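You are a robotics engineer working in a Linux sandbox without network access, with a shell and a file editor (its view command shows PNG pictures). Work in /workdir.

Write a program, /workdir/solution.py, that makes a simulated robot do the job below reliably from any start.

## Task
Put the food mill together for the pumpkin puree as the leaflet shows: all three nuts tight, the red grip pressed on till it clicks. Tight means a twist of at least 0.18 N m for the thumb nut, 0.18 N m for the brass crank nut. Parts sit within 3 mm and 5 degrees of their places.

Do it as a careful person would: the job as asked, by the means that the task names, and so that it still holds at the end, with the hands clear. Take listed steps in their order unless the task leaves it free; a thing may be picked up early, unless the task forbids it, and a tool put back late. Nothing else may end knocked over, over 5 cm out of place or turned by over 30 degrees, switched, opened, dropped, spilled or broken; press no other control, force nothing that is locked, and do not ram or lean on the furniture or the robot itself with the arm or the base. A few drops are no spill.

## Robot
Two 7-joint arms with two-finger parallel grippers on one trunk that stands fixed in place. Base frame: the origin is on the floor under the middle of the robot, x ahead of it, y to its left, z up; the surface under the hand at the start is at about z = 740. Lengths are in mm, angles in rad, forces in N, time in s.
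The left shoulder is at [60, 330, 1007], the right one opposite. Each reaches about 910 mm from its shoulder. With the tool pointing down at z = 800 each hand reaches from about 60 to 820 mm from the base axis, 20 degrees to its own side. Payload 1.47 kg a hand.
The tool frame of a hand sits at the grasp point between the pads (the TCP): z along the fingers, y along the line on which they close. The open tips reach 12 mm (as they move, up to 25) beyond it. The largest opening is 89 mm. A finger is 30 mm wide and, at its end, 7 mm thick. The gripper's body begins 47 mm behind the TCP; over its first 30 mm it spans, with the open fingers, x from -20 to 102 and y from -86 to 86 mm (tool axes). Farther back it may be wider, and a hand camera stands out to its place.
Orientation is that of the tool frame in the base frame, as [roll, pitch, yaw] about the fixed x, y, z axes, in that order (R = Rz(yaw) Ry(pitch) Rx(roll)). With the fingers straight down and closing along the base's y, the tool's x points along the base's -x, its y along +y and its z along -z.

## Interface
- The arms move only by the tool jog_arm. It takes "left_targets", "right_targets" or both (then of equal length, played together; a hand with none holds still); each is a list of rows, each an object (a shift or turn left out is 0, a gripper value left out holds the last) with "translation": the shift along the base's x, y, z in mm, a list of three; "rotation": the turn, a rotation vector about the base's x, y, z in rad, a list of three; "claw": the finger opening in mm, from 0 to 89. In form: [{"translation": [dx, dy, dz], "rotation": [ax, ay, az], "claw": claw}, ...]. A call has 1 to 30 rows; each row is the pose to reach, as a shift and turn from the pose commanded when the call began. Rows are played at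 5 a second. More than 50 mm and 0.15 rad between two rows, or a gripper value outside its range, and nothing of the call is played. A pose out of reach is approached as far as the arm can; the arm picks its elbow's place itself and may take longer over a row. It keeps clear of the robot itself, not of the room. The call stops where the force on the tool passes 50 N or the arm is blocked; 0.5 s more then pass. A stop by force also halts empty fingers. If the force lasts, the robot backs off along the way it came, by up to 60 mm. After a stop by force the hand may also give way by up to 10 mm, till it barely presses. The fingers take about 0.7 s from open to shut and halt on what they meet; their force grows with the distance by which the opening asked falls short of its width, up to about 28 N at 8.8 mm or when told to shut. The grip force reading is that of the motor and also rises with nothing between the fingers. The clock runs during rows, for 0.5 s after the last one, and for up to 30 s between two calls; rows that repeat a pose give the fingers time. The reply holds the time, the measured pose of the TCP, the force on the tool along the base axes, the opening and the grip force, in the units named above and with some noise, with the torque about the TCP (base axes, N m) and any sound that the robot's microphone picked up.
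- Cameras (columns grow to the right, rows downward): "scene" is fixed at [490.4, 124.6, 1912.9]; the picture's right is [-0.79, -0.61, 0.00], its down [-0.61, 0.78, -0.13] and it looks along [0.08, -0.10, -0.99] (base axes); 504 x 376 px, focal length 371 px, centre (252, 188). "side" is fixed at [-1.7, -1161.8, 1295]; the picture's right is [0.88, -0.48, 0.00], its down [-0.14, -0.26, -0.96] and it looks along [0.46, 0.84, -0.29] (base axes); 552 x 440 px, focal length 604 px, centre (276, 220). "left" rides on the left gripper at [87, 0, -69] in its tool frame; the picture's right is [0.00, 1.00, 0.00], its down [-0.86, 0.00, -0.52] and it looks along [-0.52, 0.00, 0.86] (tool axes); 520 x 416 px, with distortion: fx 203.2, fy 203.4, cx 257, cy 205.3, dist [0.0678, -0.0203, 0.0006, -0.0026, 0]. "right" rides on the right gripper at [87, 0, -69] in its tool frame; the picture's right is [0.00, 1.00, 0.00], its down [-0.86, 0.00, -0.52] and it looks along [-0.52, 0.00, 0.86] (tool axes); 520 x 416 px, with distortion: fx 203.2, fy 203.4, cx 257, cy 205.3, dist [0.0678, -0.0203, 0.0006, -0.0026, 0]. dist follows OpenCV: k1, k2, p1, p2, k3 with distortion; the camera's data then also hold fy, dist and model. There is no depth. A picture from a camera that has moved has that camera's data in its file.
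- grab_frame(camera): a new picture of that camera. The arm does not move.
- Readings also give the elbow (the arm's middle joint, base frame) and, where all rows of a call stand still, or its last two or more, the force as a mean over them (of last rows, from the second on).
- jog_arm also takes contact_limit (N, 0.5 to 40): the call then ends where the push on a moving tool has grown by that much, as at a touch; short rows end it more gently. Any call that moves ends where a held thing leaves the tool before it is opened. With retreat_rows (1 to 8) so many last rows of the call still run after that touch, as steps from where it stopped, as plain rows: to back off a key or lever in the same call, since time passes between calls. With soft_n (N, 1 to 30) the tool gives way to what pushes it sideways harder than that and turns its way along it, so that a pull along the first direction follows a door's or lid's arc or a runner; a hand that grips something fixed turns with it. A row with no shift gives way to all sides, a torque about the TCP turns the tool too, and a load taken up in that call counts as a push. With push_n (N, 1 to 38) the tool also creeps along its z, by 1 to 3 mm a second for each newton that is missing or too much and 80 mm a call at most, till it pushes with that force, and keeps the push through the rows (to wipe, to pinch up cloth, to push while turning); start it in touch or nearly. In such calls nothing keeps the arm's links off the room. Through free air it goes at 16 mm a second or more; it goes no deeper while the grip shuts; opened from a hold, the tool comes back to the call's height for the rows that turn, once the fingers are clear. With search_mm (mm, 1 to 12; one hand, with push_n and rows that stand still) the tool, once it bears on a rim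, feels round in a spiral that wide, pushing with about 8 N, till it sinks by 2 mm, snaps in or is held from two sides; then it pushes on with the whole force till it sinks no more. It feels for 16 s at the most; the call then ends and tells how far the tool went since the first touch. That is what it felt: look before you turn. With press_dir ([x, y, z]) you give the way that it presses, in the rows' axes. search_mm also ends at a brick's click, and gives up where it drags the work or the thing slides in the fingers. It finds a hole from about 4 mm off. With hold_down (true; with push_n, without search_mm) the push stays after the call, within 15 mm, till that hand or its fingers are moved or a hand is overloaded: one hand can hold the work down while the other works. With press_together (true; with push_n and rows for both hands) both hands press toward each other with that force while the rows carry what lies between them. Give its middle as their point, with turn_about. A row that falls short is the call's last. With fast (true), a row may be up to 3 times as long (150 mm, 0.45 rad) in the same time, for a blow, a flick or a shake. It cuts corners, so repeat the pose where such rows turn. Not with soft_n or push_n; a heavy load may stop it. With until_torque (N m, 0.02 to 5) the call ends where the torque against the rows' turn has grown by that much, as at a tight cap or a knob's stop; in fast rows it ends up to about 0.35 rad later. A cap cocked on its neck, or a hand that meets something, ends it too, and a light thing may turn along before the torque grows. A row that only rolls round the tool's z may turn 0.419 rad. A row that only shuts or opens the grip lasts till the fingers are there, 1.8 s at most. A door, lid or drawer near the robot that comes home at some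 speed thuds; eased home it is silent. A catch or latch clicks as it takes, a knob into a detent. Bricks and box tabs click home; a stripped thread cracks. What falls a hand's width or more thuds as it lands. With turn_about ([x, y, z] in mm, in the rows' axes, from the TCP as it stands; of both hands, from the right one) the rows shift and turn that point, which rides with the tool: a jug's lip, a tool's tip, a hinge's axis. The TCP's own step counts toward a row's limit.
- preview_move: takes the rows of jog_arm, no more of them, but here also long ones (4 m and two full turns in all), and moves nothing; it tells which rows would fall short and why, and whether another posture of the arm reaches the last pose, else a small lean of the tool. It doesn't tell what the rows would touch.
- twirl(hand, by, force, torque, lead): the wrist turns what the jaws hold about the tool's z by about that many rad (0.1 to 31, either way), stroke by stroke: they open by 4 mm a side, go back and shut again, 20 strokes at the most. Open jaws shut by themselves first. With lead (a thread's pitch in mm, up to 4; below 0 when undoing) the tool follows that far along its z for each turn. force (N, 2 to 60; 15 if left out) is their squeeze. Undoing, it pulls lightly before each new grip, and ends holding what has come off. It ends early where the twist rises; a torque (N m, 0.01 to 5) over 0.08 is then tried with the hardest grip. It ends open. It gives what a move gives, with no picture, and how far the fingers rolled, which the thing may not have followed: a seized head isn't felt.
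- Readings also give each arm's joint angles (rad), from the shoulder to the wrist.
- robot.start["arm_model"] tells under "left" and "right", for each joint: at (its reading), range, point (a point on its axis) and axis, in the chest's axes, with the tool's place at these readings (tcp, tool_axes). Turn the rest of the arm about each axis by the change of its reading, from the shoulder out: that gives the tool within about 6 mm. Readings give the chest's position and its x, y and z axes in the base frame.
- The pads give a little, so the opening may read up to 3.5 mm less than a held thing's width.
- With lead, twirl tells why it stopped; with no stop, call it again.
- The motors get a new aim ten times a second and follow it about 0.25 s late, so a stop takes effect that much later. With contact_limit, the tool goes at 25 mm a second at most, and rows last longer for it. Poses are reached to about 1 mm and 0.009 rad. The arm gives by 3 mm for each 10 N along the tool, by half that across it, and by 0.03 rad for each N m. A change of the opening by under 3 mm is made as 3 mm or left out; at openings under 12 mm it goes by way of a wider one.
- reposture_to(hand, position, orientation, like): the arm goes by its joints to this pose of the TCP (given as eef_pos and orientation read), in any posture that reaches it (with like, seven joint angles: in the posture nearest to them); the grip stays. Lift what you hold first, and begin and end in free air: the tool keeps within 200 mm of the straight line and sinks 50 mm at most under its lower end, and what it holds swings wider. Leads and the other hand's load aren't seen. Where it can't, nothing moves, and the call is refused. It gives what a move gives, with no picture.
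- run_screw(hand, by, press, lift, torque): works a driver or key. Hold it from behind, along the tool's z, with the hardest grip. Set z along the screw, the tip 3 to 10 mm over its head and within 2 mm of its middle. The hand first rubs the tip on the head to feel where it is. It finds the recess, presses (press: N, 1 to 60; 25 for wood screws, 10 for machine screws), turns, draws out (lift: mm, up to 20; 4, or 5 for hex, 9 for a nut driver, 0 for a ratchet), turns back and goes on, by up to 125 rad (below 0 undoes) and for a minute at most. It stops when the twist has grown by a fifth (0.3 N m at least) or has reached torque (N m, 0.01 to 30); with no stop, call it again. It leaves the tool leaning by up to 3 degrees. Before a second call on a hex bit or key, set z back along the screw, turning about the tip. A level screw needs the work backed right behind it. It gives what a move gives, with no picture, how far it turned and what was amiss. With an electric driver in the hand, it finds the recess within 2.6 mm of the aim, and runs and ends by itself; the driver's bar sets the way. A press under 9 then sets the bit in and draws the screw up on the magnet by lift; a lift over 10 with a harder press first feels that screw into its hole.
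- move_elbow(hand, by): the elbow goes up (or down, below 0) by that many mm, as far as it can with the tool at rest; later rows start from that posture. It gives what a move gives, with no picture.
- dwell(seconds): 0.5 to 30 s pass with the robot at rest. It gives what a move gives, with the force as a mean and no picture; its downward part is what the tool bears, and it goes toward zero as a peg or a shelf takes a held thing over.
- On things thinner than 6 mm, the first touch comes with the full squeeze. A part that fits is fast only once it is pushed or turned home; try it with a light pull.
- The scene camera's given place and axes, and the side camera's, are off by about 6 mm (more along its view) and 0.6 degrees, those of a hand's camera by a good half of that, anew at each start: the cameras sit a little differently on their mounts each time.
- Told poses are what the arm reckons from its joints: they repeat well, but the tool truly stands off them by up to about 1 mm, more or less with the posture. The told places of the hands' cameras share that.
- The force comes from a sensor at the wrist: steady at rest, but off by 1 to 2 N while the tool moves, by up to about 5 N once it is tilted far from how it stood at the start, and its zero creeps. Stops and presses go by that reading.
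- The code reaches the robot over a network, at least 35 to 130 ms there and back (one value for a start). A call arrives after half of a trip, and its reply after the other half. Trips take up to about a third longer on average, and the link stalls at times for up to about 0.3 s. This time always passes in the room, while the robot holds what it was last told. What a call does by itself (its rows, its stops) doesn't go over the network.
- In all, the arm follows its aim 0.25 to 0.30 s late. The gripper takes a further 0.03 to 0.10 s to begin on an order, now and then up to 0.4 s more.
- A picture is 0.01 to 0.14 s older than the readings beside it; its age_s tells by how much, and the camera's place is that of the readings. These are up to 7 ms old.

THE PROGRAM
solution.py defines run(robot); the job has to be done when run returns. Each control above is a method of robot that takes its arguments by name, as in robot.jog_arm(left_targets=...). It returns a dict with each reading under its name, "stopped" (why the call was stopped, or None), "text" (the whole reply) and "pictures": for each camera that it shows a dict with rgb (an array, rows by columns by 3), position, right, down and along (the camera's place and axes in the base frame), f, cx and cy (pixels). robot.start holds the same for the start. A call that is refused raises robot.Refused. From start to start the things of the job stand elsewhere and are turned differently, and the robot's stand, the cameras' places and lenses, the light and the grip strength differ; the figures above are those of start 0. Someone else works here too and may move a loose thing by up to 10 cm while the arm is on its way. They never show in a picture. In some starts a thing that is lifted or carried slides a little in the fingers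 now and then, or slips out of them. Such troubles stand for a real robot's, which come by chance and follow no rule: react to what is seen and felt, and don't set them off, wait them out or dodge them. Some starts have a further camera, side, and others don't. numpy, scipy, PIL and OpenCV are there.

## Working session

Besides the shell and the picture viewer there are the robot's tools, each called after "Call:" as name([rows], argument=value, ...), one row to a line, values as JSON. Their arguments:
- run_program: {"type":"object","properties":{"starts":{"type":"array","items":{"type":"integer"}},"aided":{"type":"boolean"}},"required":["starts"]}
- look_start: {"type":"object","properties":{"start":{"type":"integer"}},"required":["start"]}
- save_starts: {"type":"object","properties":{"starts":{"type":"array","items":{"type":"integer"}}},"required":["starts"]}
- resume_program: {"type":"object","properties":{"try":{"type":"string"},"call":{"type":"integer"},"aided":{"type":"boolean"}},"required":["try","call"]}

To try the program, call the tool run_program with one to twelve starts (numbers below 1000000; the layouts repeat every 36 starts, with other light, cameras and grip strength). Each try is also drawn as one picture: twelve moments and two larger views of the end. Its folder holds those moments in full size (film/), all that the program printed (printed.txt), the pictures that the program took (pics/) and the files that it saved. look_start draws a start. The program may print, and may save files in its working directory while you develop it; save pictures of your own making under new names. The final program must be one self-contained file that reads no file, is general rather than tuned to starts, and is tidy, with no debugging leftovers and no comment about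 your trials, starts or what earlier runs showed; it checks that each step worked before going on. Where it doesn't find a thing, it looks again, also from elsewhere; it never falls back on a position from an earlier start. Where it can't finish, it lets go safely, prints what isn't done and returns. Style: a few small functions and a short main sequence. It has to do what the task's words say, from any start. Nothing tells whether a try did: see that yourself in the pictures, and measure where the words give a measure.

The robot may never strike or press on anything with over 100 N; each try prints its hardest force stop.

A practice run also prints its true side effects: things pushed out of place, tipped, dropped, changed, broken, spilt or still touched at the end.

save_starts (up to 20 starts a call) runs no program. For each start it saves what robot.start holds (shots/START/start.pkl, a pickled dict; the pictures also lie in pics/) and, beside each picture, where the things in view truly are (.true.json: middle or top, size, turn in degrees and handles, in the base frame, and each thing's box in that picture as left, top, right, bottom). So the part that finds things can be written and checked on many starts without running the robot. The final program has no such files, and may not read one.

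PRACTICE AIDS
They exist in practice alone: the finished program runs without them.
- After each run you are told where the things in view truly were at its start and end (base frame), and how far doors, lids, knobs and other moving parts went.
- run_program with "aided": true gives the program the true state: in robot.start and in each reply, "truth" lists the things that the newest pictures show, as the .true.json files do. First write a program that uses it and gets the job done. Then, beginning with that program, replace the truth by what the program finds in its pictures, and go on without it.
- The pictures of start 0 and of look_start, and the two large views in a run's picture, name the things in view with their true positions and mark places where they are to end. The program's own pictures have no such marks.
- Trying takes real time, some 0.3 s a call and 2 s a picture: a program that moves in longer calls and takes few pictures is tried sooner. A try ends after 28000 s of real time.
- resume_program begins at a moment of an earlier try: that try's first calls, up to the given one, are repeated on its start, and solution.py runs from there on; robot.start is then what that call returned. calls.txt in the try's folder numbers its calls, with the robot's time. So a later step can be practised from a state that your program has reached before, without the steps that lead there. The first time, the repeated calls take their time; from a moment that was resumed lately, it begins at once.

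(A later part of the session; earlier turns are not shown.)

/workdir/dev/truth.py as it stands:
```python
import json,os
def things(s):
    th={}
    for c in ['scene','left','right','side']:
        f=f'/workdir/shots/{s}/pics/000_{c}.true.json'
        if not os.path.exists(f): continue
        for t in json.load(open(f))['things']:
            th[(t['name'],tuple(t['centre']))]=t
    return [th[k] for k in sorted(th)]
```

View /workdir/runs/037_start78/film.png

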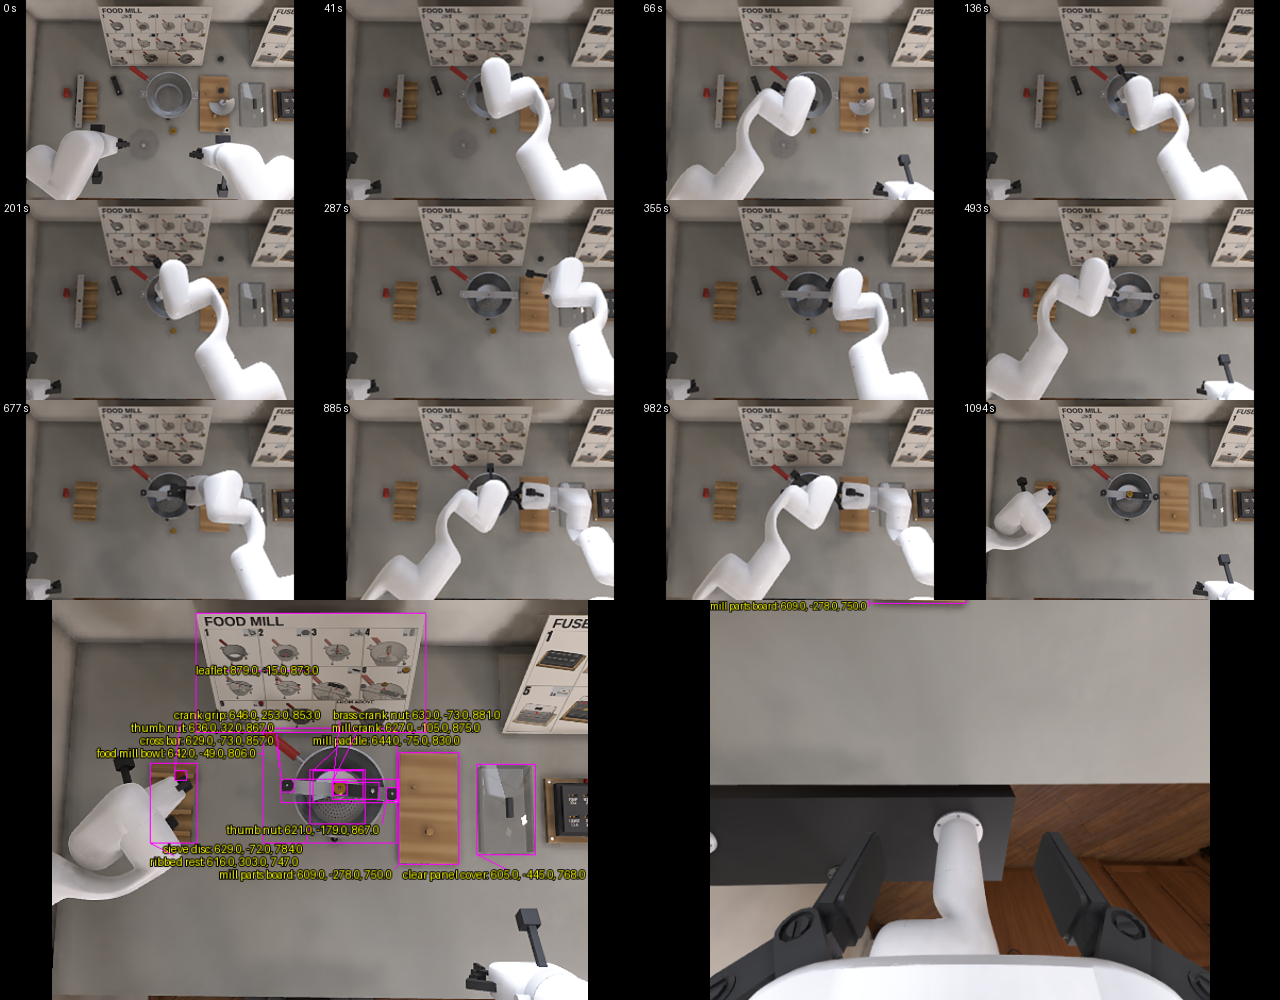

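```bash
cd /workdir && grep -E "^ *6(1[5-9]|[2-4][0-9]) " runs/037_start78/log.txt | cut -c1-330; grep find_wall runs/037_start78/log.txt
```

```text
 615 t1046 w2900    . l 2  [625.9 -73.3 959.4] [-179.9   -8.1  -35.3] F [0.2, 0.3, 1.3] T [-0.04, 0.04, 0.01] g 37.3 q [ 0.6  0.7  0.1  1.1 -0.   1.2  0. ] Ey 198.0 
 616 t1049 w2909    . l rep  [ 309.2  330.2 1060.2] [179.9  -0.3   0. ] F [0.2, 0.5, 1.1] T [-0.06, 0.04, 0.0] g 37.3 q [ 0.  -0.8 -0.   2.4  0.   1.5 -0. ] Ey 330.0 
 617 t1051 w2914    . r 4  [ 624.  -152.5  892.7] [179.4 -76.8  86.8] F [-1.6, -2.8, -1.6] T [0.3, -0.08, -0.23] g 25.2 q [-0.2  0.6  0.1  1.8  1.4  1.4 -2.4] Ey -361.1 
 618 t1052 w2916    . r 5  [ 620.3 -206.   906.1] [179.3 -76.8  86.9] F [-1.6, -2.9, -1.9] T [0.35, -0.08, -0.22] g 25.2 q [-0.2  0.6  0.   1.8  1.3  1.5 -2.4] Ey -378.0 
 618 t1052 w2916  = assemble DONE brass nut
 618 t1052 w2916  > assemble red grip
 619 t1054 w2918    . r 2  [ 620.4 -206.   931.2] [179.5 -76.8  86.8] F [-1.4, -2.7, -1.8] T [0.34, -0.07, -0.2] g 25.2 q [-0.2  0.6  0.1  1.8  1.3  1.5 -2.4] Ey -376.1 
 620 t1056 w2921    . r rep  [ 590.4 -180.9  939.9] [-159.   -38.2   37.9] F [0.5, -1.0, -1.5] T [0.24, -0.01, 0.06] g 25.2 q [ 0.1  0.1 -0.   2.1  1.   0.8 -1.4] Ey -322.9 
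 621 t1059 w2924    . r rep  [ 557.3 -153.8  956.4] [-180.   -26.    -0.1] F [0.7, 0.5, -1.4] T [-0.08, -0.02, -0.05] g 25.2 q [ 0.3 -0.   0.   2.3 -0.3  0.5  0.6] Ey -314.1 
 622 t1060 w2926    . r 2  [ 557.1 -154.   956. ] [179.9 -25.7  -0.1] F [0.9, 0.3, -1.3] T [-0.05, 0.01, -0.04] g 88.4 q [ 0.3 -0.   0.   2.3 -0.3  0.5  0.6] Ey -314.1 
 623 t1060 w2927    look right
 624 t1062 w2931    . r rep  [558.5   5.3 956.6] [-180.   -25.9   -0.1] F [0.8, 0.3, -1.6] T [-0.05, -0.01, -0.04] g 88.4 q [ 0.7  0.2  0.   1.9 -0.4  0.7  1. ] Ey -259.1 
 625 t1062 w2932    look right
 625 t1062 w2934    = refit_mill True m0.61/891 bowl [642.2 -48.3 806. ] y-94.0 t0.0
 625 t1062 w2934    = refit_part True m0.67/247 crank [ 627.7 -104.1  875. ] y-94.5 t0.9
 625 t1062 w2934    > locate red grip
 626 t1066 w2938     . r 2  [557.2   6.4 976.9] [-180.   -25.9   -0.1] F [1.0, 0.6, -1.4] T [-0.08, 0.04, -0.06] g 88.4 q [ 0.7  0.2  0.   1.9 -0.4  0.7  0.9] Ey -263.0 
 627 t1068 w2942     . r rep  [ 310.2 -330.3 1059.6] [180.   -0.2  -0.1] F [-0.2, 0.4, -0.1] T [-0.07, -0.03, -0.01] g 88.4 q [ 0.  -0.8 -0.   2.4  0.   1.5  0. ] Ey -330.1 
 628 t1070 w2945     . l rep  [575.7 309.1 985.5] [-180.   -25.7    0.1] F [0.0, 0.6, 0.7] T [-0.11, 0.02, -0.03] g 37.3 q [ 0.  -0.1  0.   2.3 -0.   0.5  0.1] Ey 328.0 
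 629 t1071 w2946     . l 2  [574.3 308.6 957. ] [-180.   -26.     0.1] F [0.0, 0.5, 0.9] T [-0.1, 0.03, -0.03] g 88.7 q [-0.  -0.1  0.   2.4 -0.   0.4  0.1] Ey 327.9 
 630 t1071 w2947     look left
 631 t1072 w2949     . l rep  [574.9 412.5 956.4] [180.  -25.9   0. ] F [0.0, 0.6, 0.8] T [-0.11, 0.03, -0.03] g 88.7 q [-0.1 -0.1 -0.1  2.3  0.2  0.4 -0.3] Ey 338.0 
 632 t1072 w2950     look left
 632 t1072 w2951     = find 0.51 red grip [648.6 390.2 752.6] y-6.1 t87.0
 632 t1072 w2951     = settle red grip [649.  390.3 752.8] y-5.9 t83.0
 632 t1072 w2951     = plan_carry 2.71 left lean 35>48 yaw 7>101 goal [ 625.  -137.1  875. ]
 632 t1072 w2951    = next_carry True 2.71 tilt 0
 632 t1072 w2951    > pick red grip
 633 t1075 w2954     . l rep  [591.9 390.2 886. ] [174.7 -34.8   8.1] F [0.0, 0.6, 0.8] T [-0.11, 0.04, -0.05] g 88.7 q [-0.   0.1  0.   2.4  0.9  0.  -0.8] Ey 331.1 
 634 t1077 w2956     . l 3  [592.5 389.8 816.5] [174.7 -35.    8.5] F [0.0, 0.6, 0.8] T [-0.12, 0.05, -0.04] g 46.1 q [-0.1  0.4  0.2  2.2  2.  -0.1 -1.9] Ey 343.1 
 635 t1077 w2958     look left
 636 t1081 w2961     . l 17 {'contact_limit': 4} [623.9 389.3 771.5] [174.8 -34.9   8.9] F [0.1, 0.6, 0.9] T [-0.12, 0.05, -0.05] g 46.1 q [ 0.   0.5 -0.   2.   2.2  0.  -2. ] Ey 326.0 
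 637 t1082 w2963     . l 2  [623.9 389.4 771.3] [174.8 -34.9   8.9] F [0.1, 0.6, 1.0] T [-0.12, 0.06, -0.05] g 28.1 q [ 0.   0.5 -0.   2.   2.2  0.  -2. ] Ey 326.0 
 637 t1082 w2963    = pick m0.52 gap 28.1 red grip [649.  390.3 752.8] y-5.2 t83.0
 637 t1082 w2963    > insert 
 638 t1084 w2967     . l 4  [623.8 389.2 868.5] [174.7 -34.7   9. ] F [0.2, 0.6, 0.8] T [-0.13, 0.06, -0.06] g 27.5 q [-0.8  0.6  1.   1.9  2.  -0.5 -2.1] Ey 429.9 
 638 t1084 w2969     REFUSED reposture_to it found no way there; nothing moved
 639 t1089 w2978     . l 21  [621.7 -50.8 969.6] [163.   39.5  81.5] F [0.4, 0.7, 0.9] T [-0.01, 0.03, -0.03] g 27.5 q [ 0.2  1.3  1.7  0.5  1.9 -1.2 -0.9] Ey 231.1 ['left hand out of reach, approached as far as the arm can: row 18 (row 18: the arm is stretched; short by 17.0 mm and 0.07 rad)', 'the left forearm leant on somethi
 640 t1090 w2980     . l 4  [619.8 -55.6 968.9] [163.7  40.1  82.3] F [0.1, 0.7, 1.0] T [-0.01, 0.01, 0.0] g 27.5 q [ 0.2  1.3  1.8  0.5  1.9 -1.3 -0.9] Ey 225.0 ['left hand out of reach, approached as far as the arm can: row 1 (row 1: the arm is stretched; short by 20.0 mm and 0.07 rad)']
 640 t1090 w2980     FAILED in insert the left hand fell short (out of reach)
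 640 t1090 w2980    FAILED in carry the left hand fell short (out of reach)
 640 t1090 w2980   > set_down 
 640 t1090 w2982    REFUSED reposture_to it found no way there; nothing moved
 641 t1094 w2988    . l 18  [623.7 253.3 877.8] [153.7 -16.3  35.9] F [0.0, 0.7, 0.9] T [-0.1, 0.03, -0.03] g 27.5 q [-0.8  1.3  1.6  1.8  1.6 -1.1 -1.5] Ey 492.1 ['the left upper arm leant on something, up to 33 N', 'stopped in row 14 (left hand): the arm was blocked (upper arm on something outside); the commanded pose is now t
 641 t1094 w2988    FAILED in set_down the left hand fell short (stopped in row 14 (left hand): the arm was blocked (upper arm on something outside); the commanded pose is now the measured one)
 641 t1094 w2988  Traceback (most recent call last):
 641 t1094 w2988  END
  43 t66 w159  = find_wall 547
```

```bash
cd /workdir && grep -E "FAILED|REFUSED|assemble" runs/037_start85/log.txt | cut -c1-200 | uniq -w 12 | tail -40
```

```text
  42 t61 w265  > assemble sieve disc
  63 t125 w389  = assemble DONE sieve disc
  86 t164 w483  = assemble DONE paddle
 112 t207 w599  = assemble DONE sleeve
 159 t274 w745  = assemble DONE cross bar
 282 t443 w1180  = assemble DONE first thumb nut
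 405 t617 w1635  = assemble DONE second thumb nut
 435 t666 w1728  = assemble DONE crank
 448 t688 w1765     FAILED in insert the brass nut slipped out of the fingers
 505 t767 w1922     REFUSED reposture_to it found no way there; nothing moved
 684 t1000 w2748  = assemble DONE brass nut
 733 t1080 w2905     FAILED in insert the right hand fell short (out of reach)
 778 t1154 w3034     REFUSED jog_arm row 1 steps farther than a row can; nothing moved
 852 t1269 w3341     FAILED in insert the red grip does not go onto its seat
 935 t1401 w3724     FAILED in insert the red grip does not go onto its seat
1004 t1515 w3974     REFUSED jog_arm row 1 steps farther than a row can; nothing moved
1047 t1586 w4110     REFUSED jog_arm row 1 steps farther than a row can; nothing moved
1090 t1659 w4238     REFUSED jog_arm row 1 steps farther than a row can; nothing moved
1136 t1740 w4386     REFUSED jog_arm row 1 steps farther than a row can; nothing moved
    assemble(arms, part, fasten)
  File "solution.py", line 1756, in assemble
```

```bash
cd /workdir && grep -E "^ *(68[4-9]|69[0-9]|7[0-7][0-9]) " runs/037_start85/log.txt | grep -v "load match\|refit_mill" | sed -E "s/T \[[^]]*\] //; s/ w[0-9]+ / /; s/\{'contact_limit': 4\}/CL/" | cut -c1-260
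```

```text
 684 t1000    . r 5  [ 600.6 -139.9  923.7] [179.7 -64.5  78.7] F [0.7, 0.3, -0.9] g 25.9 q [-0.   0.3  0.1  2.   1.4  1.1 -2.3] Ey -333.1 
 684 t1000  = assemble DONE brass nut
 684 t1000  > assemble red grip
 685 t1001    . r 2  [ 600.6 -139.9  933.8] [179.8 -64.5  78.7] F [0.6, 0.1, -0.9] g 25.9 q [-0.   0.3  0.1  2.   1.4  1.1 -2.3] Ey -332.9 
 686 t1003    . r rep  [ 586.8 -129.2  937.6] [-166.3  -50.5   54.4] F [1.1, 0.2, -0.8] g 25.9 q [ 0.1  0.2  0.1  2.1  1.2  0.8 -1.8] Ey -318.1 
 687 t1004    . r rep  [ 569.8 -114.6  943.7] [-166.1  -34.8   35.1] F [0.7, 0.2, -0.4] g 25.9 q [ 0.2  0.1  0.1  2.2  0.9  0.5 -1.1] Ey -309.0 
 688 t1007    . r rep  [539.4 -89.7 956.4] [180.  -25.9   0. ] F [0.4, -0.5, 0.1] g 25.9 q [ 0.4  0.   0.1  2.2 -0.4  0.6  0.8] Ey -304.2 
 689 t1008    . r 2  [539.9 -91.6 956.3] [180.  -25.9   0. ] F [0.5, -0.3, -0.3] g 88.8 q [ 0.4  0.   0.1  2.2 -0.4  0.6  0.8] Ey -303.9 
 690 t1008    look right
 691 t1010    . r rep  [539.1  70.  956.7] [179.9 -25.6   0. ] F [0.5, -0.6, 0.5] g 88.8 q [ 0.8  0.3 -0.   1.8 -0.5  0.8  1.1] Ey -231.0 
 692 t1010    look right
 692 t1010    = refit_part True m0.59/246 crank [610.8 -41.1 875.3] y-87.2 t0.4
 692 t1010    > locate red grip
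 693 t1013     . r 2  [538.9  69.4 975. ] [180.  -25.7   0. ] F [0.6, -0.1, -0.2] g 88.8 q [ 0.8  0.3 -0.   1.8 -0.4  0.8  1. ] Ey -235.0 
 694 t1015     . r rep  [ 310.2 -330.  1060.4] [-179.7   -0.2    0.1] F [0.4, -0.4, 0.0] g 88.8 q [ 0.  -0.8 -0.   2.4  0.   1.5 -0. ] Ey -329.8 
 695 t1017     . l rep  [ 399.7  216.4 1008.1] [-179.8  -24.4    0.2] F [0.2, 0.4, -0.1] g 36.5 q [ 0.4 -0.7  0.   2.7 -0.2  0.8  0.5] Ey 383.1 
 696 t1018     . l 3  [399.9 217.6 956.3] [179.7 -25.1  -0.1] F [0.6, 0.4, -0.1] g 88.8 q [ 0.3 -0.7  0.   2.8 -0.2  0.6  0.5] Ey 375.1 
 697 t1018     look left
 698 t1021     . l rep  [400.2  57.7 955.9] [180.  -24.7   0. ] F [0.2, 0.2, 0.3] g 88.8 q [ 0.7 -0.3  0.1  2.5 -0.5  0.7  1.1] Ey 349.9 
 699 t1021     look left
 699 t1021     = find 0.63 red grip [462.4 138.4 752.9] y10.8 t83.0
 699 t1021     = settle red grip [462.4 138.4 752.8] y10.7 t83.0
 699 t1021     = plan_carry 3.51 right lean 20>72 yaw 132>-102 goal [612.4 -74.2 875. ]
 699 t1021    = next_carry True 3.51 tilt 0
 699 t1021    > pick red grip
 700 t1023     . l 2  [399.8  56.8 985.7] [180.  -24.7   0. ] F [0.2, 0.4, 0.2] g 88.8 q [ 0.7 -0.3  0.1  2.4 -0.4  0.8  1. ] Ey 358.0 
 701 t1025     . l rep  [ 310.6  330.8 1060.5] [-179.9   -0.3   -0.2] F [0.3, 0.2, -0.1] g 88.8 q [ 0.  -0.8 -0.   2.4 -0.   1.5 -0. ] Ey 330.2 
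 702 t1028     . r rep  [464.4 101.8 866.1] [162.6 -10.3 133.6] F [0.3, -0.3, 0.0] g 88.8 q [ 0.7  0.3  0.1  2.   0.3  0.5 -1.8] Ey -228.0 
 703 t1029     . r 2  [463.3 101.6 826.2] [162.4 -10.3 133.9] F [0.9, -0.1, -0.3] g 45.6 q [ 0.7  0.4  0.1  2.   0.3  0.4 -1.8] Ey -217.0 
 704 t1029     look right
 705 t1033     . r 17 CL [470.3 121.  774.3] [162.4  -9.8 132.4] F [0.9, -0.5, -0.4] g 45.6 q [ 0.7  0.6  0.1  2.   0.3  0.3 -1.8] Ey -188.9 
 706 t1035     . r 2  [470.2 121.  774.3] [162.4  -9.8 132.4] F [0.8, -0.3, -0.6] g 28.1 q [ 0.7  0.6  0.1  2.   0.3  0.3 -1.8] Ey -188.9 
 706 t1035    = pick m0.61 gap 28.1 red grip [462.9 139.6 752.8] y9.4 t83.0
 706 t1035    > insert 
 707 t1036     . r 4  [469.9 120.9 868.5] [162.4  -9.8 132.4] F [1.0, 0.2, -0.6] g 28.1 q [ 0.8  0.4  0.1  1.9  0.3  0.5 -1.7] Ey -219.0 
 708 t1038     . r rep  [504.8  66.9 912.9] [-178.4  -33.1   72. ] F [0.8, 0.0, -0.4] g 28.1 q [ 0.6  0.2  0.1  2.1  0.8  0.5 -1.2] Ey -257.1 
 709 t1040     . r rep  [538.7  14.1 918.8] [-137.4  -20.     6.6] F [0.6, 0.1, -0.8] g 28.1 q [ 0.5  0.2  0.   2.1  1.3  0.6 -0.8] Ey -275.1 
 710 t1042     . r rep  [573.8 -39.7 960.3] [-124.8   26.4  -29.9] F [0.5, 0.1, -0.8] g 28.1 q [0.3 0.2 0.  2.1 1.4 0.9 0. ] Ey -299.9 
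 711 t1044     . r rep  [607.6 -93.3 964.2] [ 179.7   72.6 -102.4] F [0.1, 0.2, -1.0] g 28.1 q [0.1 0.3 0.  2.  1.5 1.1 0.9] Ey -321.1 
 712 t1045     . r 2  [607.7 -92.9 956.4] [-179.1   72.1 -101.2] F [0.4, 0.4, -0.2] g 28.1 q [0.1 0.3 0.  2.  1.5 1.1 0.8] Ey -321.1 
 713 t1045     look right
 713 t1045     = refit_load from [34.8 -0.5 31.8] moved [0.7 0.1 0.4] [ 0.1  0.2 -1.1] red grip [611.9 -73.5 933.7] y123.1 t1.3
 713 t1045     = refit_part True m0.40/109 crank [606.1 -42.7 875.6] y-92.8 t0.1
 714 t1050     . r 12 CL [598.9 -95.1 937.8] [ 177.4   72.5 -110.5] F [0.6, 0.3, -0.9] g 28.1 q [0.1 0.3 0.  2.1 1.7 1.1 0.8] Ey -319.1 
 715 t1050     look right
 715 t1050     = refit_load from [35.5 -0.4 32.1] moved [-0.4 -0.2  0.3] [ 0.  -0.  -0.3] red grip [605.  -75.7 915.6] y117.2 t0.5
 715 t1050     = refit_part True m0.36/79 crank [605.9 -43.3 875.8] y-93.6 t0.7
 716 t1052     . r 2  [597.1 -95.5 937.8] [ 175.8   72.6 -112.6] F [0.7, 0.2, -0.9] g 28.1 q [0.1 0.3 0.  2.1 1.7 1.1 0.8] Ey -319.0 
 717 t1054      . r 9 CL [598.  -96.1 927.3] [ 175.8   72.6 -112.5] F [0.9, 0.1, 0.3] g 28.1 q [0.1 0.3 0.  2.1 1.7 1.1 0.8] Ey -319.2 ["stopped in row 6 (right hand): the force on the tool changed by as much as was asked; the commanded pose now lies on the ro
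 717 t1054      > pass_rim above 9.1
 718 t1054       . r 2  [596.9 -94.7 930.1] [ 175.6   72.6 -113.2] F [0.6, 0.5, -0.4] g 28.1 q [0.1 0.3 0.  2.1 1.7 1.1 0.8] Ey -319.0 
 719 t1056       . r 5 CL [598.8 -96.4 927.4] [ 176.8   72.8 -112.2] F [0.7, 0.2, -0.4] g 28.1 q [0.1 0.3 0.  2.1 1.7 1.1 0.7] Ey -318.8 ["stopped in row 5 (right hand): the force on the tool changed by as much as was asked; the commanded pose now lies on the 
 720 t1059       . r 12 {'push_n': 4} [599.5 -94.7 926.9] [ 177.3   73.3 -111.5] F [1.4, 1.2, 3.4] g 28.1 q [0.1 0.3 0.  2.1 1.7 1.1 0.7] Ey -318.9 
 721 t1060       . r 2  [ 596.8 -101.3  929.2] [ 176.    72.  -112.9] F [0.7, 0.2, -1.0] g 28.1 q [0.1 0.3 0.  2.1 1.7 1.1 0.8] Ey -320.0 
 722 t1062       . r 5 CL [597.  -99.4 922.1] [ 175.2   72.6 -113.2] F [1.0, 0.3, -0.5] g 28.1 q [0.1 0.3 0.  2.1 1.7 1.1 0.7] Ey -320.1 
 722 t1062      = pass_rim True above 3.9
 723 t1064      . r 7 CL [ 598.4 -101.2  912.4] [ 175.8   72.7 -112.7] F [0.6, 0.4, 0.0] g 28.1 q [0.  0.4 0.  2.1 1.7 1.1 0.7] Ey -320.0 ["stopped in row 7 (right hand): the force on the tool changed by as much as was asked; the commanded pose now lies on the
 723 t1064     = lower True above -5.8
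 723 t1064     > caught 
 724 t1065      . r 3  [ 597.9 -103.3  914.5] [ 175.7   72.6 -112.7] F [0.9, 0.2, -1.0] g 28.1 q [0.  0.4 0.  2.1 1.7 1.1 0.7] Ey -321.1 
 725 t1066      . r 3  [598.7 -98.1 914.6] [ 175.8   72.6 -112.7] F [0.8, 0.7, -0.7] g 28.1 q [0.1 0.4 0.  2.1 1.7 1.1 0.7] Ey -320.0 
 726 t1067      . r 3  [ 598.3 -100.9  913.3] [ 175.8   72.7 -112.7] F [0.9, 0.3, -0.7] g 28.1 q [0.  0.4 0.  2.1 1.7 1.1 0.7] Ey -320.2 
 726 t1067     = caught False red grip
 727 t1069     . r 4  [ 598.2 -100.9  951.8] [ 175.8   72.6 -112.7] F [0.8, 0.1, -1.1] g 28.1 q [0.  0.3 0.  2.1 1.6 1.1 0.8] Ey -321.1 
 728 t1069     look right
 728 t1069     = refit_load from [35.1 -0.6 32.4] moved [-0.4 -0.1  0.2] [-0. -0. -0.] red grip [604.5 -81.2 930. ] y116.5 t0.1
 728 t1069     = refit_part True m0.36/84 crank [613.3  22.6 875.4] y78.3 t0.1
 729 t1076     . r 30 CL [615.8  -1.5 943.3] [171.1   7.1 -12.3] F [0.7, -0.1, -0.2] g 28.1 q [ 0.6  1.1 -0.   0.4 -0.   1.9  0.7] Ey -182.0 ['right hand out of reach, approached as far as the arm can: row 30 (row 30: the arm is stretched; short by 3.0 mm and 
 730 t1077     . r 22 CL [614.8  -1.3 942.4] [170.9   7.3 -11.8] F [0.2, -0.2, -0.5] g 28.1 q [ 0.6  1.1 -0.   0.3 -0.   1.9  0.7] Ey -180.8 ['right hand out of reach, approached as far as the arm can: row 1 (row 1: the arm is stretched; short by 7.0 mm and 0.
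 731 t1077     look right
 731 t1077     = refit_load from [34.6 -0.6 32.6] moved [-0.1 -0.3 -0.2] [-0.   0.1  0.3] red grip [624.9  -7.1 915. ] y-139.1 t65.3
 731 t1077     = refit_part False m0.17/99 crank [614.5  23.3 875.4] y77.9 t0.1
 732 t1079     . r 18  [614.4  -2.4 942.6] [170.9   7.4 -11.9] F [0.1, -0.2, -0.3] g 28.1 q [ 0.6  1.1 -0.   0.3 -0.   1.9  0.7] Ey -181.0 ['right hand out of reach, approached as far as the arm can: row 1 (row 1: the arm is stretched; short by 5.0 mm and 0.08
 733 t1080     . r 18  [613.6  -2.5 942.6] [170.5   7.4 -11.4] F [0.5, -0.1, -0.4] g 28.1 q [ 0.6  1.1 -0.   0.4 -0.   1.9  0.7] Ey -181.1 ['right hand out of reach, approached as far as the arm can: row 1 (row 1: the arm is stretched; short by 5.0 mm and 0.08
 733 t1080     FAILED in insert the right hand fell short (out of reach)
 733 t1080    FAILED in carry the right hand fell short (out of reach)
 734 t1082   . l 4  [ 310.8  330.5 1060.2] [-179.9   -0.1   -0.2] F [0.2, 0.5, -0.1] g 88.8 q [ 0.  -0.8 -0.   2.4 -0.   1.5 -0. ] Ey 330.1 
 734 t1082   > set_down 
 735 t1083    . r 2  [606.8  -6.6 961.3] [170.5   7.4 -11.4] F [0.6, -0.2, -0.4] g 28.1 q [ 0.6  1.  -0.   0.6 -0.   1.8  0.7] Ey -186.9 
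 736 t1084    . r rep  [579.9  25.5 961. ] [-179.7    5.8   21.1] F [0.6, 0.1, -0.1] g 28.1 q [0.6 0.7 0.  1.1 0.  1.5 0.2] Ey -204.9 
 737 t1086    . r rep  [541.8  59.  921.1] [-176.4   -4.3   59.5] F [0.5, -0.6, -0.8] g 28.1 q [ 0.6  0.5  0.   1.5  0.1  1.1 -0.4] Ey -216.0 
 738 t1088    . r rep  [470.  120.6 869.6] [162.5 -10.  131. ] F [0.7, -0.4, -0.4] g 28.1 q [ 0.7  0.4  0.1  1.9  0.2  0.5 -1.6] Ey -219.8 
 739 t1089    . r 3  [469.2 121.1 799.9] [162.5 -10.  131.5] F [0.6, -0.1, -0.4] g 28.1 q [ 0.7  0.5  0.1  2.   0.3  0.3 -1.7] Ey -200.1 
 740 t1089    look right
 740 t1089    = refit_load from [34.5 -0.9 32.4] moved [ 0.4 -0.4  0.1] [ 0.  -0.2 -0.1] red grip [461.9 140.  777.7] y9.7 t82.8
 741 t1092    . r 14 CL [470.1 121.  774. ] [162.6 -10.  131.5] F [0.9, 0.0, -0.1] g 28.1 q [ 0.7  0.6  0.1  2.   0.3  0.3 -1.7] Ey -192.9 ["stopped in row 10 (right hand): the force on the tool changed by as much as was asked; the commanded pose now lies on t
 742 t1094    . r 4  [470.1 121.1 774. ] [162.6 -10.1 131.5] F [0.6, 0.1, -0.3] g 45.6 q [ 0.7  0.6  0.1  2.   0.3  0.3 -1.7] Ey -192.9 
 743 t1095    . r 5  [463.5 103.  825.6] [162.6 -10.  131.5] F [0.8, -0.1, -0.3] g 45.6 q [ 0.7  0.4  0.1  2.   0.3  0.4 -1.7] Ey -219.9 
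 744 t1097   . r 4  [463.6 103.1 825.6] [162.6 -10.  131.5] F [0.8, -0.2, -0.3] g 63.7 q [ 0.7  0.4  0.1  2.   0.3  0.4 -1.7] Ey -219.9 
 745 t1098   . r 2  [463.5 103.2 868.8] [162.5 -10.  131.5] F [0.2, -0.3, -0.2] g 63.7 q [ 0.7  0.3  0.1  2.   0.2  0.5 -1.7] Ey -233.1 
 746 t1101   . r rep  [ 309.2 -330.1 1059.7] [-179.8   -0.2   -0.3] F [0.6, -0.8, 0.2] g 63.7 q [-0.  -0.8  0.   2.4  0.   1.5  0. ] Ey -329.9 
 747 t1103   . r rep  [539.1 -89.9 982.7] [-179.9  -25.9    0. ] F [0.4, -0.3, 0.0] g 63.7 q [ 0.5 -0.   0.   2.2 -0.4  0.6  0.8] Ey -309.0 
 748 t1104   . r 2  [540.1 -90.  956. ] [179.9 -25.5   0.1] F [0.4, -0.4, 0.1] g 88.8 q [ 0.5  0.   0.   2.2 -0.4  0.6  0.8] Ey -303.0 
 749 t1104   look right
 750 t1106   . r rep  [539.3  70.4 956. ] [179.9 -25.7   0.1] F [0.6, -0.5, 0.2] g 88.8 q [ 0.8  0.3 -0.   1.8 -0.5  0.8  1.1] Ey -231.1 
 751 t1106   look right
 752 t1108    . r rep  [539.   70.4 956.3] [-180.   -25.8    0.1] F [0.5, -0.5, 0.1] g 88.8 q [ 0.8  0.3 -0.   1.8 -0.5  0.8  1.1] Ey -231.1 
 753 t1108    look right
 754 t1109    . r rep  [539.  -89.9 955.7] [-179.7  -25.6    0.1] F [0.9, -0.6, -0.2] g 88.8 q [ 0.6  0.  -0.1  2.2 -0.4  0.6  0.8] Ey -304.0 
 755 t1109    look right
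 755 t1109    = refit_part True m0.57/230 crank [613.5 -41.  875.4] y-82.5 t0.4
 755 t1109    > locate red grip
 756 t1113     . r 2  [539.6 -88.8 982.3] [-179.8  -25.6    0.1] F [0.6, -0.3, 0.0] g 88.8 q [ 0.6 -0.  -0.1  2.2 -0.4  0.6  0.8] Ey -308.1 
 757 t1115     . r rep  [ 310.1 -330.5 1059.7] [179.9  -0.2   0. ] F [0.4, -0.2, -0.3] g 88.8 q [ 0.  -0.8  0.   2.4 -0.   1.5  0. ] Ey -330.0 
 758 t1116     . l rep  [ 400.1  217.3 1008. ] [-179.9  -24.4    0.1] F [0.1, 0.4, 0.1] g 88.8 q [ 0.4 -0.7  0.   2.7 -0.2  0.8  0.5] Ey 382.8 
 759 t1118     . l 3  [400.5 217.9 956.1] [179.8 -24.8  -0.3] F [0.1, 0.5, -0.1] g 88.8 q [ 0.3 -0.7  0.   2.8 -0.2  0.6  0.5] Ey 376.1 
 760 t1118     look left
 761 t1119     . l rep  [400.4  57.4 955.4] [180.  -24.7   0. ] F [0.2, 0.6, 0.3] g 88.8 q [ 0.7 -0.3  0.1  2.5 -0.5  0.7  1.1] Ey 349.9 
 762 t1119     look left
 762 t1119     = find 0.65 red grip [458.2 136.4 752.1] y-4.2 t82.4
 762 t1119     = settle red grip [458.2 136.4 752.8] y-4.3 t83.0
 762 t1119     = plan_carry 3.45 right lean 12>72 yaw 126>-112 goal [617.7 -73.8 875. ]
 762 t1119    = next_carry True 3.45 tilt 0
 762 t1119    > pick red grip
 763 t1123     . l 2  [399.6  58.1 986.5] [179.9 -24.7   0. ] F [0.1, 0.5, 0.0] g 88.8 q [ 0.7 -0.3  0.1  2.4 -0.4  0.8  1. ] Ey 359.2 
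 764 t1125     . l rep  [ 310.2  330.3 1059.6] [179.8   0.    0. ] F [0.3, 0.2, 0.3] g 88.8 q [ 0.  -0.8 -0.   2.4  0.   1.5 -0. ] Ey 331.2 
 765 t1128     . r rep  [469.9 108.4 863.7] [174.1 -10.9 126.9] F [0.8, -0.2, -0.2] g 88.8 q [ 0.8  0.5  0.   1.8  0.2  0.8 -1.6] Ey -208.0 
 766 t1129     . r 2  [469.3 107.9 823.1] [174.3 -10.7 126.9] F [0.5, -0.2, -0.3] g 45.9 q [ 0.8  0.5  0.   1.8  0.3  0.7 -1.6] Ey -197.9 
 767 t1129     look right
 768 t1133     . r 17 CL [468.  121.9 770.5] [173.9 -10.9 126. ] F [0.7, -0.2, -0.4] g 45.9 q [ 0.8  0.6  0.   1.8  0.3  0.6 -1.6] Ey -178.0 
 769 t1134     . r 2  [468.1 121.7 770.5] [174.  -11.3 125.9] F [0.3, -0.1, -0.3] g 28.1 q [ 0.8  0.6  0.   1.8  0.3  0.6 -1.6] Ey -178.8 
 769 t1134    = pick m0.62 gap 28.1 red grip [458.5 137.7 752.8] y-5.0 t83.0
 769 t1134    > insert 
 770 t1136     . r 4  [467.6 121.5 865.7] [174.1 -11.1 125.9] F [0.5, -0.1, -0.2] g 28.1 q [ 0.8  0.5 -0.   1.7  0.2  0.8 -1.6] Ey -202.0 
 771 t1138     . r rep  [539.8  16.6 918.1] [-141.2  -15.7    0.5] F [0.4, -0.1, -0.3] g 28.1 q [ 0.5  0.2  0.   2.1  1.1  0.5 -0.5] Ey -270.8 
 772 t1140     . r rep  [573.6 -33.4 958.3] [-128.    24.   -38.1] F [0.6, -0.2, -0.6] g 27.5 q [ 0.4  0.2 -0.   2.1  1.5  0.7  0.1] Ey -292.9 
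 773 t1142     . r rep  [611.6 -88.2 963.1] [ 178.6   71.5 -113.5] F [0.5, 0.4, -0.8] g 27.5 q [ 0.1  0.3 -0.   2.1  1.7  1.   0.8] Ey -312.0 
 774 t1143     . r 2  [611.1 -87.5 955. ] [ 179.2   71.9 -113.4] F [0.6, -0.2, -0.8] g 27.5 q [ 0.1  0.3 -0.   2.1  1.7  1.   0.8] Ey -310.9 
 775 t1143     look right
 775 t1143     = refit_load from [34.7 -0.8 27.7] moved [0.1 0.5 0.2] [ 0.  -1.5 -0.3] red grip [616.9 -73.5 934.3] y112.3 t1.7
 775 t1143     = refit_part False m0.28/109 crank [610.5 -41.4 875.4] y-87.9 t0.4
 776 t1147     . r 11 CL [604.9 -87.2 936.5] [ 178.4   70.  -119.4] F [0.9, 0.2, -0.9] g 27.5 q [0.2 0.2 0.  2.2 1.9 0.9 0.8] Ey -307.0 
 777 t1147     look right
 777 t1147     = refit_load from [34.7 -0.3 27.9] moved [ 0.3 -0.1  0.2] [-0.  -0.8  0.1] red grip [611.6 -74.6 915. ] y107.0 t0.6
 777 t1147     = refit_part True m0.44/104 crank [608.9  21.6 875.6] y92.3 t1.4
 778 t1154     . r 30  [609.3   4.3 936.8] [166.6   4.4 -10. ] F [0.6, -0.6, -0.6] g 27.5 q [ 0.6  1.1 -0.1  0.3 -0.1  1.9  0.7] Ey -167.9 ['right hand out of reach, approached as far as the arm can: row 25 (row 25: the arm is stretched; short by 4.0 mm and 0.
 778 t1154     REFUSED jog_arm row 1 steps farther than a row can; nothing moved
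 778 t1154     FAILED in insert a move of the right hand was refused (row 1 steps farther than a row can; nothing moved)
 778 t1154    FAILED in carry a move of the right hand was refused (row 1 steps farther than a row can; nothing moved)
 779 t1155   . l 4  [ 310.6  330.5 1059.8] [179.9   0.1   0. ] F [0.5, 0.2, 0.0] g 88.8 q [ 0.  -0.8 -0.   2.4  0.   1.5  0. ] Ey 331.2 
 779 t1155   > set_down 
```

```bash
cd /workdir && cat dev/v2.py | head -40; cat dev/lib.py; export OMP_NUM_THREADS=1; python3 dev/v2.py 037:85:713:CRANK 037:85:715:CRANK 037:85:728:CRANK 037:85:775:CRANK 2>&1 | tail -5
```

```text
exec(open('/workdir/dev/lib.py').read())
# v2.py run:start:n:name:size ...  (crop round the thing's true place)
NM={'BOWL':'food mill bowl','DISC':'sieve disc','PADDLE':'mill paddle','BAR':'cross bar','CRANK':'mill crank','GRIP':'crank grip','BRASS_NUT':'brass crank nut','SLEEVE':'bearing sleeve','0':'thumb nut','1':'thumb nut'}
ims=[]
for a in sys.argv[1:]:
    run,s,n,name,size=a.split(':'); n=int(n); size=float(size)
    v=views_of(run,s,[n])[n]; restore(v)
    if ',' in name: c=np.array(eval(name),float); t=None
    else:
        t=globals()[name] if name in globals() else THUMB_NUTS[int(name)]
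        T=v.rec['truth'][NM[name]]; c=np.array(min(T,key=lambda x:norm(np.array(x['centre'])-(t.place if t.pose is not None else 0)))['centre'])
    u=v.project(c); k=400/size; A=np.array([[k,0,200-u[0]*k],[0,k,200-u[1]*k]])
    im=cv2.warpAffine(v.lens['rgb'][...,::-1],A,(400,400),flags=cv2.INTER_CUBIC)
    if t is not None and t.pose is not None:
        for q in v.project(apply(t.pose,shown_edges(t,t.pose,v,known(t))[:,:3]))*k+A[:,2]: cv2.circle(im,tuple(np.round(q*8).astype(int)),8,(0,255,0),-1,cv2.LINE_AA,3)
    cv2.putText(im,a,(5,15),0,.5,(0,255,255)); ims.append(im)
sheet(ims,min(len(ims),3))
import sys,glob,pickle,time,types
sys.path.insert(0,'/workdir/dev')
exec(''.join(open(f).read() for f in sorted(glob.glob('/workdir/src/[1-8]*.py'))))
np.set_printoptions(precision=2,suppress=True,linewidth=200)
from truth import things
def fake(): return types.SimpleNamespace(camera_error=np.eye(4),gap=89,pose=None)
class FA:
    def __init__(s): s.camera_error=np.eye(4); s.gap=89
def load(f,gap=None):
    S=pickle.load(open(f,'rb')); A={'left':FA(),'right':FA()}; V={}
    for k,p in S.items():
        if p['cam'] not in A: continue
        a=A[p['cam']]; a.pose=shift(*p['pose'][0]); a.pose[:3,:3]=p['pose'][1]; a.gap=p.get('gap',(gap or {}).get(k,89))
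        V[k]=View(p,a)
    return V,A
def overlay(v,items,size=None,out=400,others=(),full=False):
    us=[v.project(apply(M,shown_edges(t,M,v,[o for o in others if o is not t])[:,:3])) for t,M in items]; u=np.vstack(us)
    im=v.lens['rgb'][...,::-1].copy()
    if full:
        s=full; A=np.array([[s,0,(s-1)/2],[0,s,(s-1)/2]],float); sz=(int(520*s),int(416*s))
        im[(v.clear==0)&(cv2.dilate(v.clear,np.ones((3,3)))>0)]=(255,0,0)
    else:
        c=v.project(apply(items[0][1],items[0][0].middle)); size=size or (np.abs(u-c).max()*2+16 if len(u) else 60); s=out/size; sz=(out,out)
        A=np.array([[s,0,out/2-c[0]*s],[0,s,out/2-c[1]*s]])
    im=cv2.warpAffine(im,A,sz,flags=cv2.INTER_CUBIC)
    for q in u*s+A[:,2]: cv2.circle(im,tuple(np.round(q*8).astype(int)),6 if full else 9,(0,255,0),-1,cv2.LINE_AA,3)
    return im
def sheet(ims,cols,name='a'):
    ims=list(ims)+[ims[0]*0]*(-len(ims)%cols)
    cv2.imwrite(f'/workdir/v/{name}.png',np.vstack([np.hstack(ims[i:i+cols]) for i in range(0,len(ims),cols)]))
def true_bowl(s):
    t=[t for t in things(s) if t['name']=='food mill bowl'][0]
    return shift(*t['centre'][:2],740)@turn(z=radians(t['yaw']))@shift(25.5,-11)
def show(M): return '%s rv%s'%(M[:3,3],np.degrees(rotation_vector(M)))
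def views_of(run,s,ns=None):
    """views from a run's views.pkl: dict n -> View (with .rec)"""
    f=open(f'/workdir/runs/{run}_start{s}/views.pkl','rb'); V={}; A={'left':FA(),'right':FA()}
    while True:
        try: r=pickle.load(f)
        except EOFError: break
        if ns is not None and r['n'] not in ns: continue
        p=dict(r['picture']); p['rgb']=cv2.imdecode(p['rgb'],1); a=FA(); a.pose=r['pose']; a.gap=r['gap']; a.camera_error=r['error']
        v=View(p,a); v.rec=r; V[r['n']]=v
    return V
def restore(v):
    for t,p,m in zip(THINGS,v.rec['poses'],v.rec['mounted']): t.pose,t.mounted=p,m
Traceback (most recent call last):
  File "/workdir/dev/v2.py", line 6, in <module>
    run,s,n,name,size=a.split(':'); n=int(n); size=float(size)
    ^^^^^^^^^^^^^^^^^
ValueError: not enough values to unpack (expected 5, got 4)
```

```bash
cd /workdir && for f in runs/03[0-7]_start*/log.txt; do awk -v F=$f '/> assemble red grip/{g=1} g&&/= plan_carry/{p=$0} g&&/> insert/{ins=1; sub(/.*plan_carry/,"",p); printf "%s %s", substr(F,6,11), substr(p,1,42)} g&&ins==1&&/ \. [lr] /{last=$0} g&&ins==1&&/look /{n=split(last,a,"["); printf " [%s", a[3]; ins=2} g&&ins&&/refit_part.*crank/{ printf " %s/%s", $7, $(NF-1)~/^y/?$(NF-1):"" } g&&ins&&/> pass_rim/{printf " RIM"} g&&ins&&/= caught False/{printf " NOTCAUGHT"} g&&ins&&/= insert/{print " OK"; ins=0} g&&ins&&/FAILED in insert/{print " FAIL"; ins=0}' $f; done | sed -E 's/\] F / /; s/ +/ /g' | cut -c1-200
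```

```text
030_start42 3.46 left lean 28>64 yaw 5>-171 goal [ 62 [ 179.7 63.8 -171.5 m0.53/130/ m0.32/127/ RIM RIM RIM m0.31/92/ OK
030_start49 3.47 left lean 12>88 yaw -52>12 goal [612 [177.2 -88. 15.5 m0.37/55/ m0.60/65/ m0.56/54/ OK
030_start50 2.81 left lean 4>80 yaw -106>-70 goal [69 [-177.1 -79.9 -72.2 m0.41/52/ m0.40/25/ m0.33/14/ OK
030_start53 3.72 left lean 15>72 yaw 110>-165 goal [6 [ 179.3 71.7 -165.9 m0.41/131/ m0.58/126/ RIM m0.29/88/ OK
030_start58 2.34 left lean 21>64 yaw 57>-31 goal [630 [179.3 -64.5 -31.2 m0.40/64/ m0.31/32/ RIM m0.41/17/ OK
030_start68 2.68 left lean 11>72 yaw -133>-34 goal [ [179.9 -72.1 -34. m0.51/58/ m0.33/33/ RIM m0.37/16/ OK
036_start47 2.75 left lean 35>48 yaw 7>89 goal [ 611. [179.8 48.1 88.7 m0.42/69/ m0.38/9/ RIM m0.32/97/ FAIL
036_start53 3.76 left lean 17>72 yaw 109>-164 goal [6 [-179.1 71.6 -163.2 m0.58/127/ m0.57/125/ RIM NOTCAUGHT m0.57/126/ m0.43/125/ RIM NOTCAUGHT m0.49/126/ m0.41/125/ RIM NOTCAUGHT FAIL
036_start53 2.56 left lean 13>72 yaw -136>-29 goal [6 [-179.7 -72.1 -29.7 m0.41/55/ m0.44/29/ m0.50/89/ OK
036_start62 2.44 left lean 13>72 yaw 13>-32 goal [657 [-178.5 -72. -34.1 m0.40/70/ m0.39/34/ m0.53/94/ OK
036_start67 0.56 left lean 8>8 yaw -7>-58 goal [628.8 [180. -8.2 -58.1 m0.41/80/ m0.41/59/ RIM NOTCAUGHT m0.45/89/ m0.39/57/ RIM NOTCAUGHT m0.41/77/ m0.37/59/ RIM NOTCAUGHT FAIL
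036_start67 0.65 left lean 16>16 yaw -8>-33 goal [656 [179.6 -16.2 -33.7 m0.39/76/ m0.34/53/ m0.50/126/ OK
036_start69 2.66 left lean 35>48 yaw 3>105 goal [606. [179.6 48. 104.2 m0.26/112/ m0.34/62/ RIM NOTCAUGHT m0.33/64/ m0.18/60/ RIM NOTCAUGHT m0.32/73/ m0.20/60/ RIM NOTCAUGHT FAIL
036_start69 2.64 left lean 51>32 yaw 1>100 goal [618. [-179.8 32. 99.7 m0.53/120/ m0.49/98/ RIM m0.47/128/ OK
036_start75 2.93 left lean 28>56 yaw 23>61 goal [591. [-180. 55.9 61.1 m0.54/99/ m0.55/120/ m0.33/121/ FAIL
037_start77 2.87 left lean 7>80 yaw 47>9 goal [653.1 [-178.4 -80. 7.2 m0.56/69/y-96.6 m0.64/60/y-96.7 RIM m0.57/97/y-94.1 OK
037_start78 2.71 left lean 35>48 yaw 7>101 goal [ 625 FAIL
037_start79 2.69 left lean 3>80 yaw -113>-63 goal [ 6 [-179.6 -79.8 -63.9 m0.44/52/y-93.4 m0.42/32/y-94.0 m0.62/80/y-93.2 OK
037_start80 2.45 left lean 14>72 yaw 68>-33 goal [ 60 [178.3 -72.1 -31.2 m0.48/40/y-93.2 m0.48/27/y-93.2 m0.61/90/y-93.3 OK
037_start81 2.81 left lean 7>80 yaw 50>13 goal [659.4 [178.9 -80.1 14.5 m0.54/71/y-91.8 m0.65/46/y-91.9 m0.63/95/y-91.6 OK
037_start83 2.65 right lean 23>64 yaw -177>13 goal [ [-179.6 -64. 12.1 m0.53/46/y-93.6 m0.53/45/y-92.5 RIM NOTCAUGHT m0.19/92/y-92.5 m0.22/112/y-92.5 NOTCAUGHT m0.16/105/y-92.5 m0.17/113/y-92.5 NOTCAU
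037_start83 2.59 right lean 22>72 yaw 116>-18 goal [ [179.4 -71.8 -18. m0.35/60/y-78.8 m0.39/31/y-78.3 m0.45/88/y-77.6 OK
037_start84 2.39 right lean 21>72 yaw 131>12 goal [65 [179.9 -72. 11.9 m0.55/73/y-93.8 m0.61/62/y-93.9 RIM NOTCAUGHT m0.41/45/y-84.6 m0.53/48/y-81.3 m0.68/102/y-80.5 OK
037_start85 3.51 right lean 20>72 yaw 132>-102 goal [ [-179.1 72.1 -101.2 m0.40/109/y-92.8 m0.36/79/y-93.6 RIM NOTCAUGHT m0.36/84/y78.3 m0.17/99/y77.9 FAIL
037_start85 3.45 right lean 12>72 yaw 126>-112 goal [ [ 179.2 71.9 -113.4 m0.28/109/y-87.9 m0.44/104/y92.3 FAIL
037_start85 3.45 right lean 20>72 yaw 129>-113 goal [ [-179.4 72. -112.2 m0.28/76/y-82.4 m0.37/55/y-87.4 RIM NOTCAUGHT m0.30/108/y-87.4 m0.30/72/y-87.7 NOTCAUGHT m0.33/102/y-87.4 m0.33/81/y-87.8 NOTCA
037_start85 3.53 right lean 12>72 yaw 126>-104 goal [ [-179.8 71.9 -104.2 m0.29/104/y-74.2 m0.21/19/y-72.9 RIM NOTCAUGHT m0.35/103/y-74.1 m0.54/73/y-79.9 NOTCAUGHT m0.31/105/y-81.8 m0.30/91/y-81.8 NOT
037_start85 3.53 right lean 22>72 yaw 130>-110 goal [ [ 179.1 71.6 -111.3 m0.34/112/y-65.0 m0.14/19/y-65.2 RIM NOTCAUGHT m0.48/88/y88.1 FAIL
037_start85 3.38 right lean 21>64 yaw 127>175 goal [6 [-179.8 64.1 174.9 m0.40/110/y-54.7 FAIL
037_start85 3.61 right lean 12>72 yaw 127>-85 goal [6 [179.6 71.9 -85.8 m0.26/123/y-54.5 m0.42/113/y86.7 FAIL
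037_start85 3.52 left lean 9>88 yaw -54>-94 goal [615 [-176.6 -87.9 -96.8 m0.20/63/y86.1 m0.27/56/y86.4 m0.43/53/y-54.2 FAIL
```

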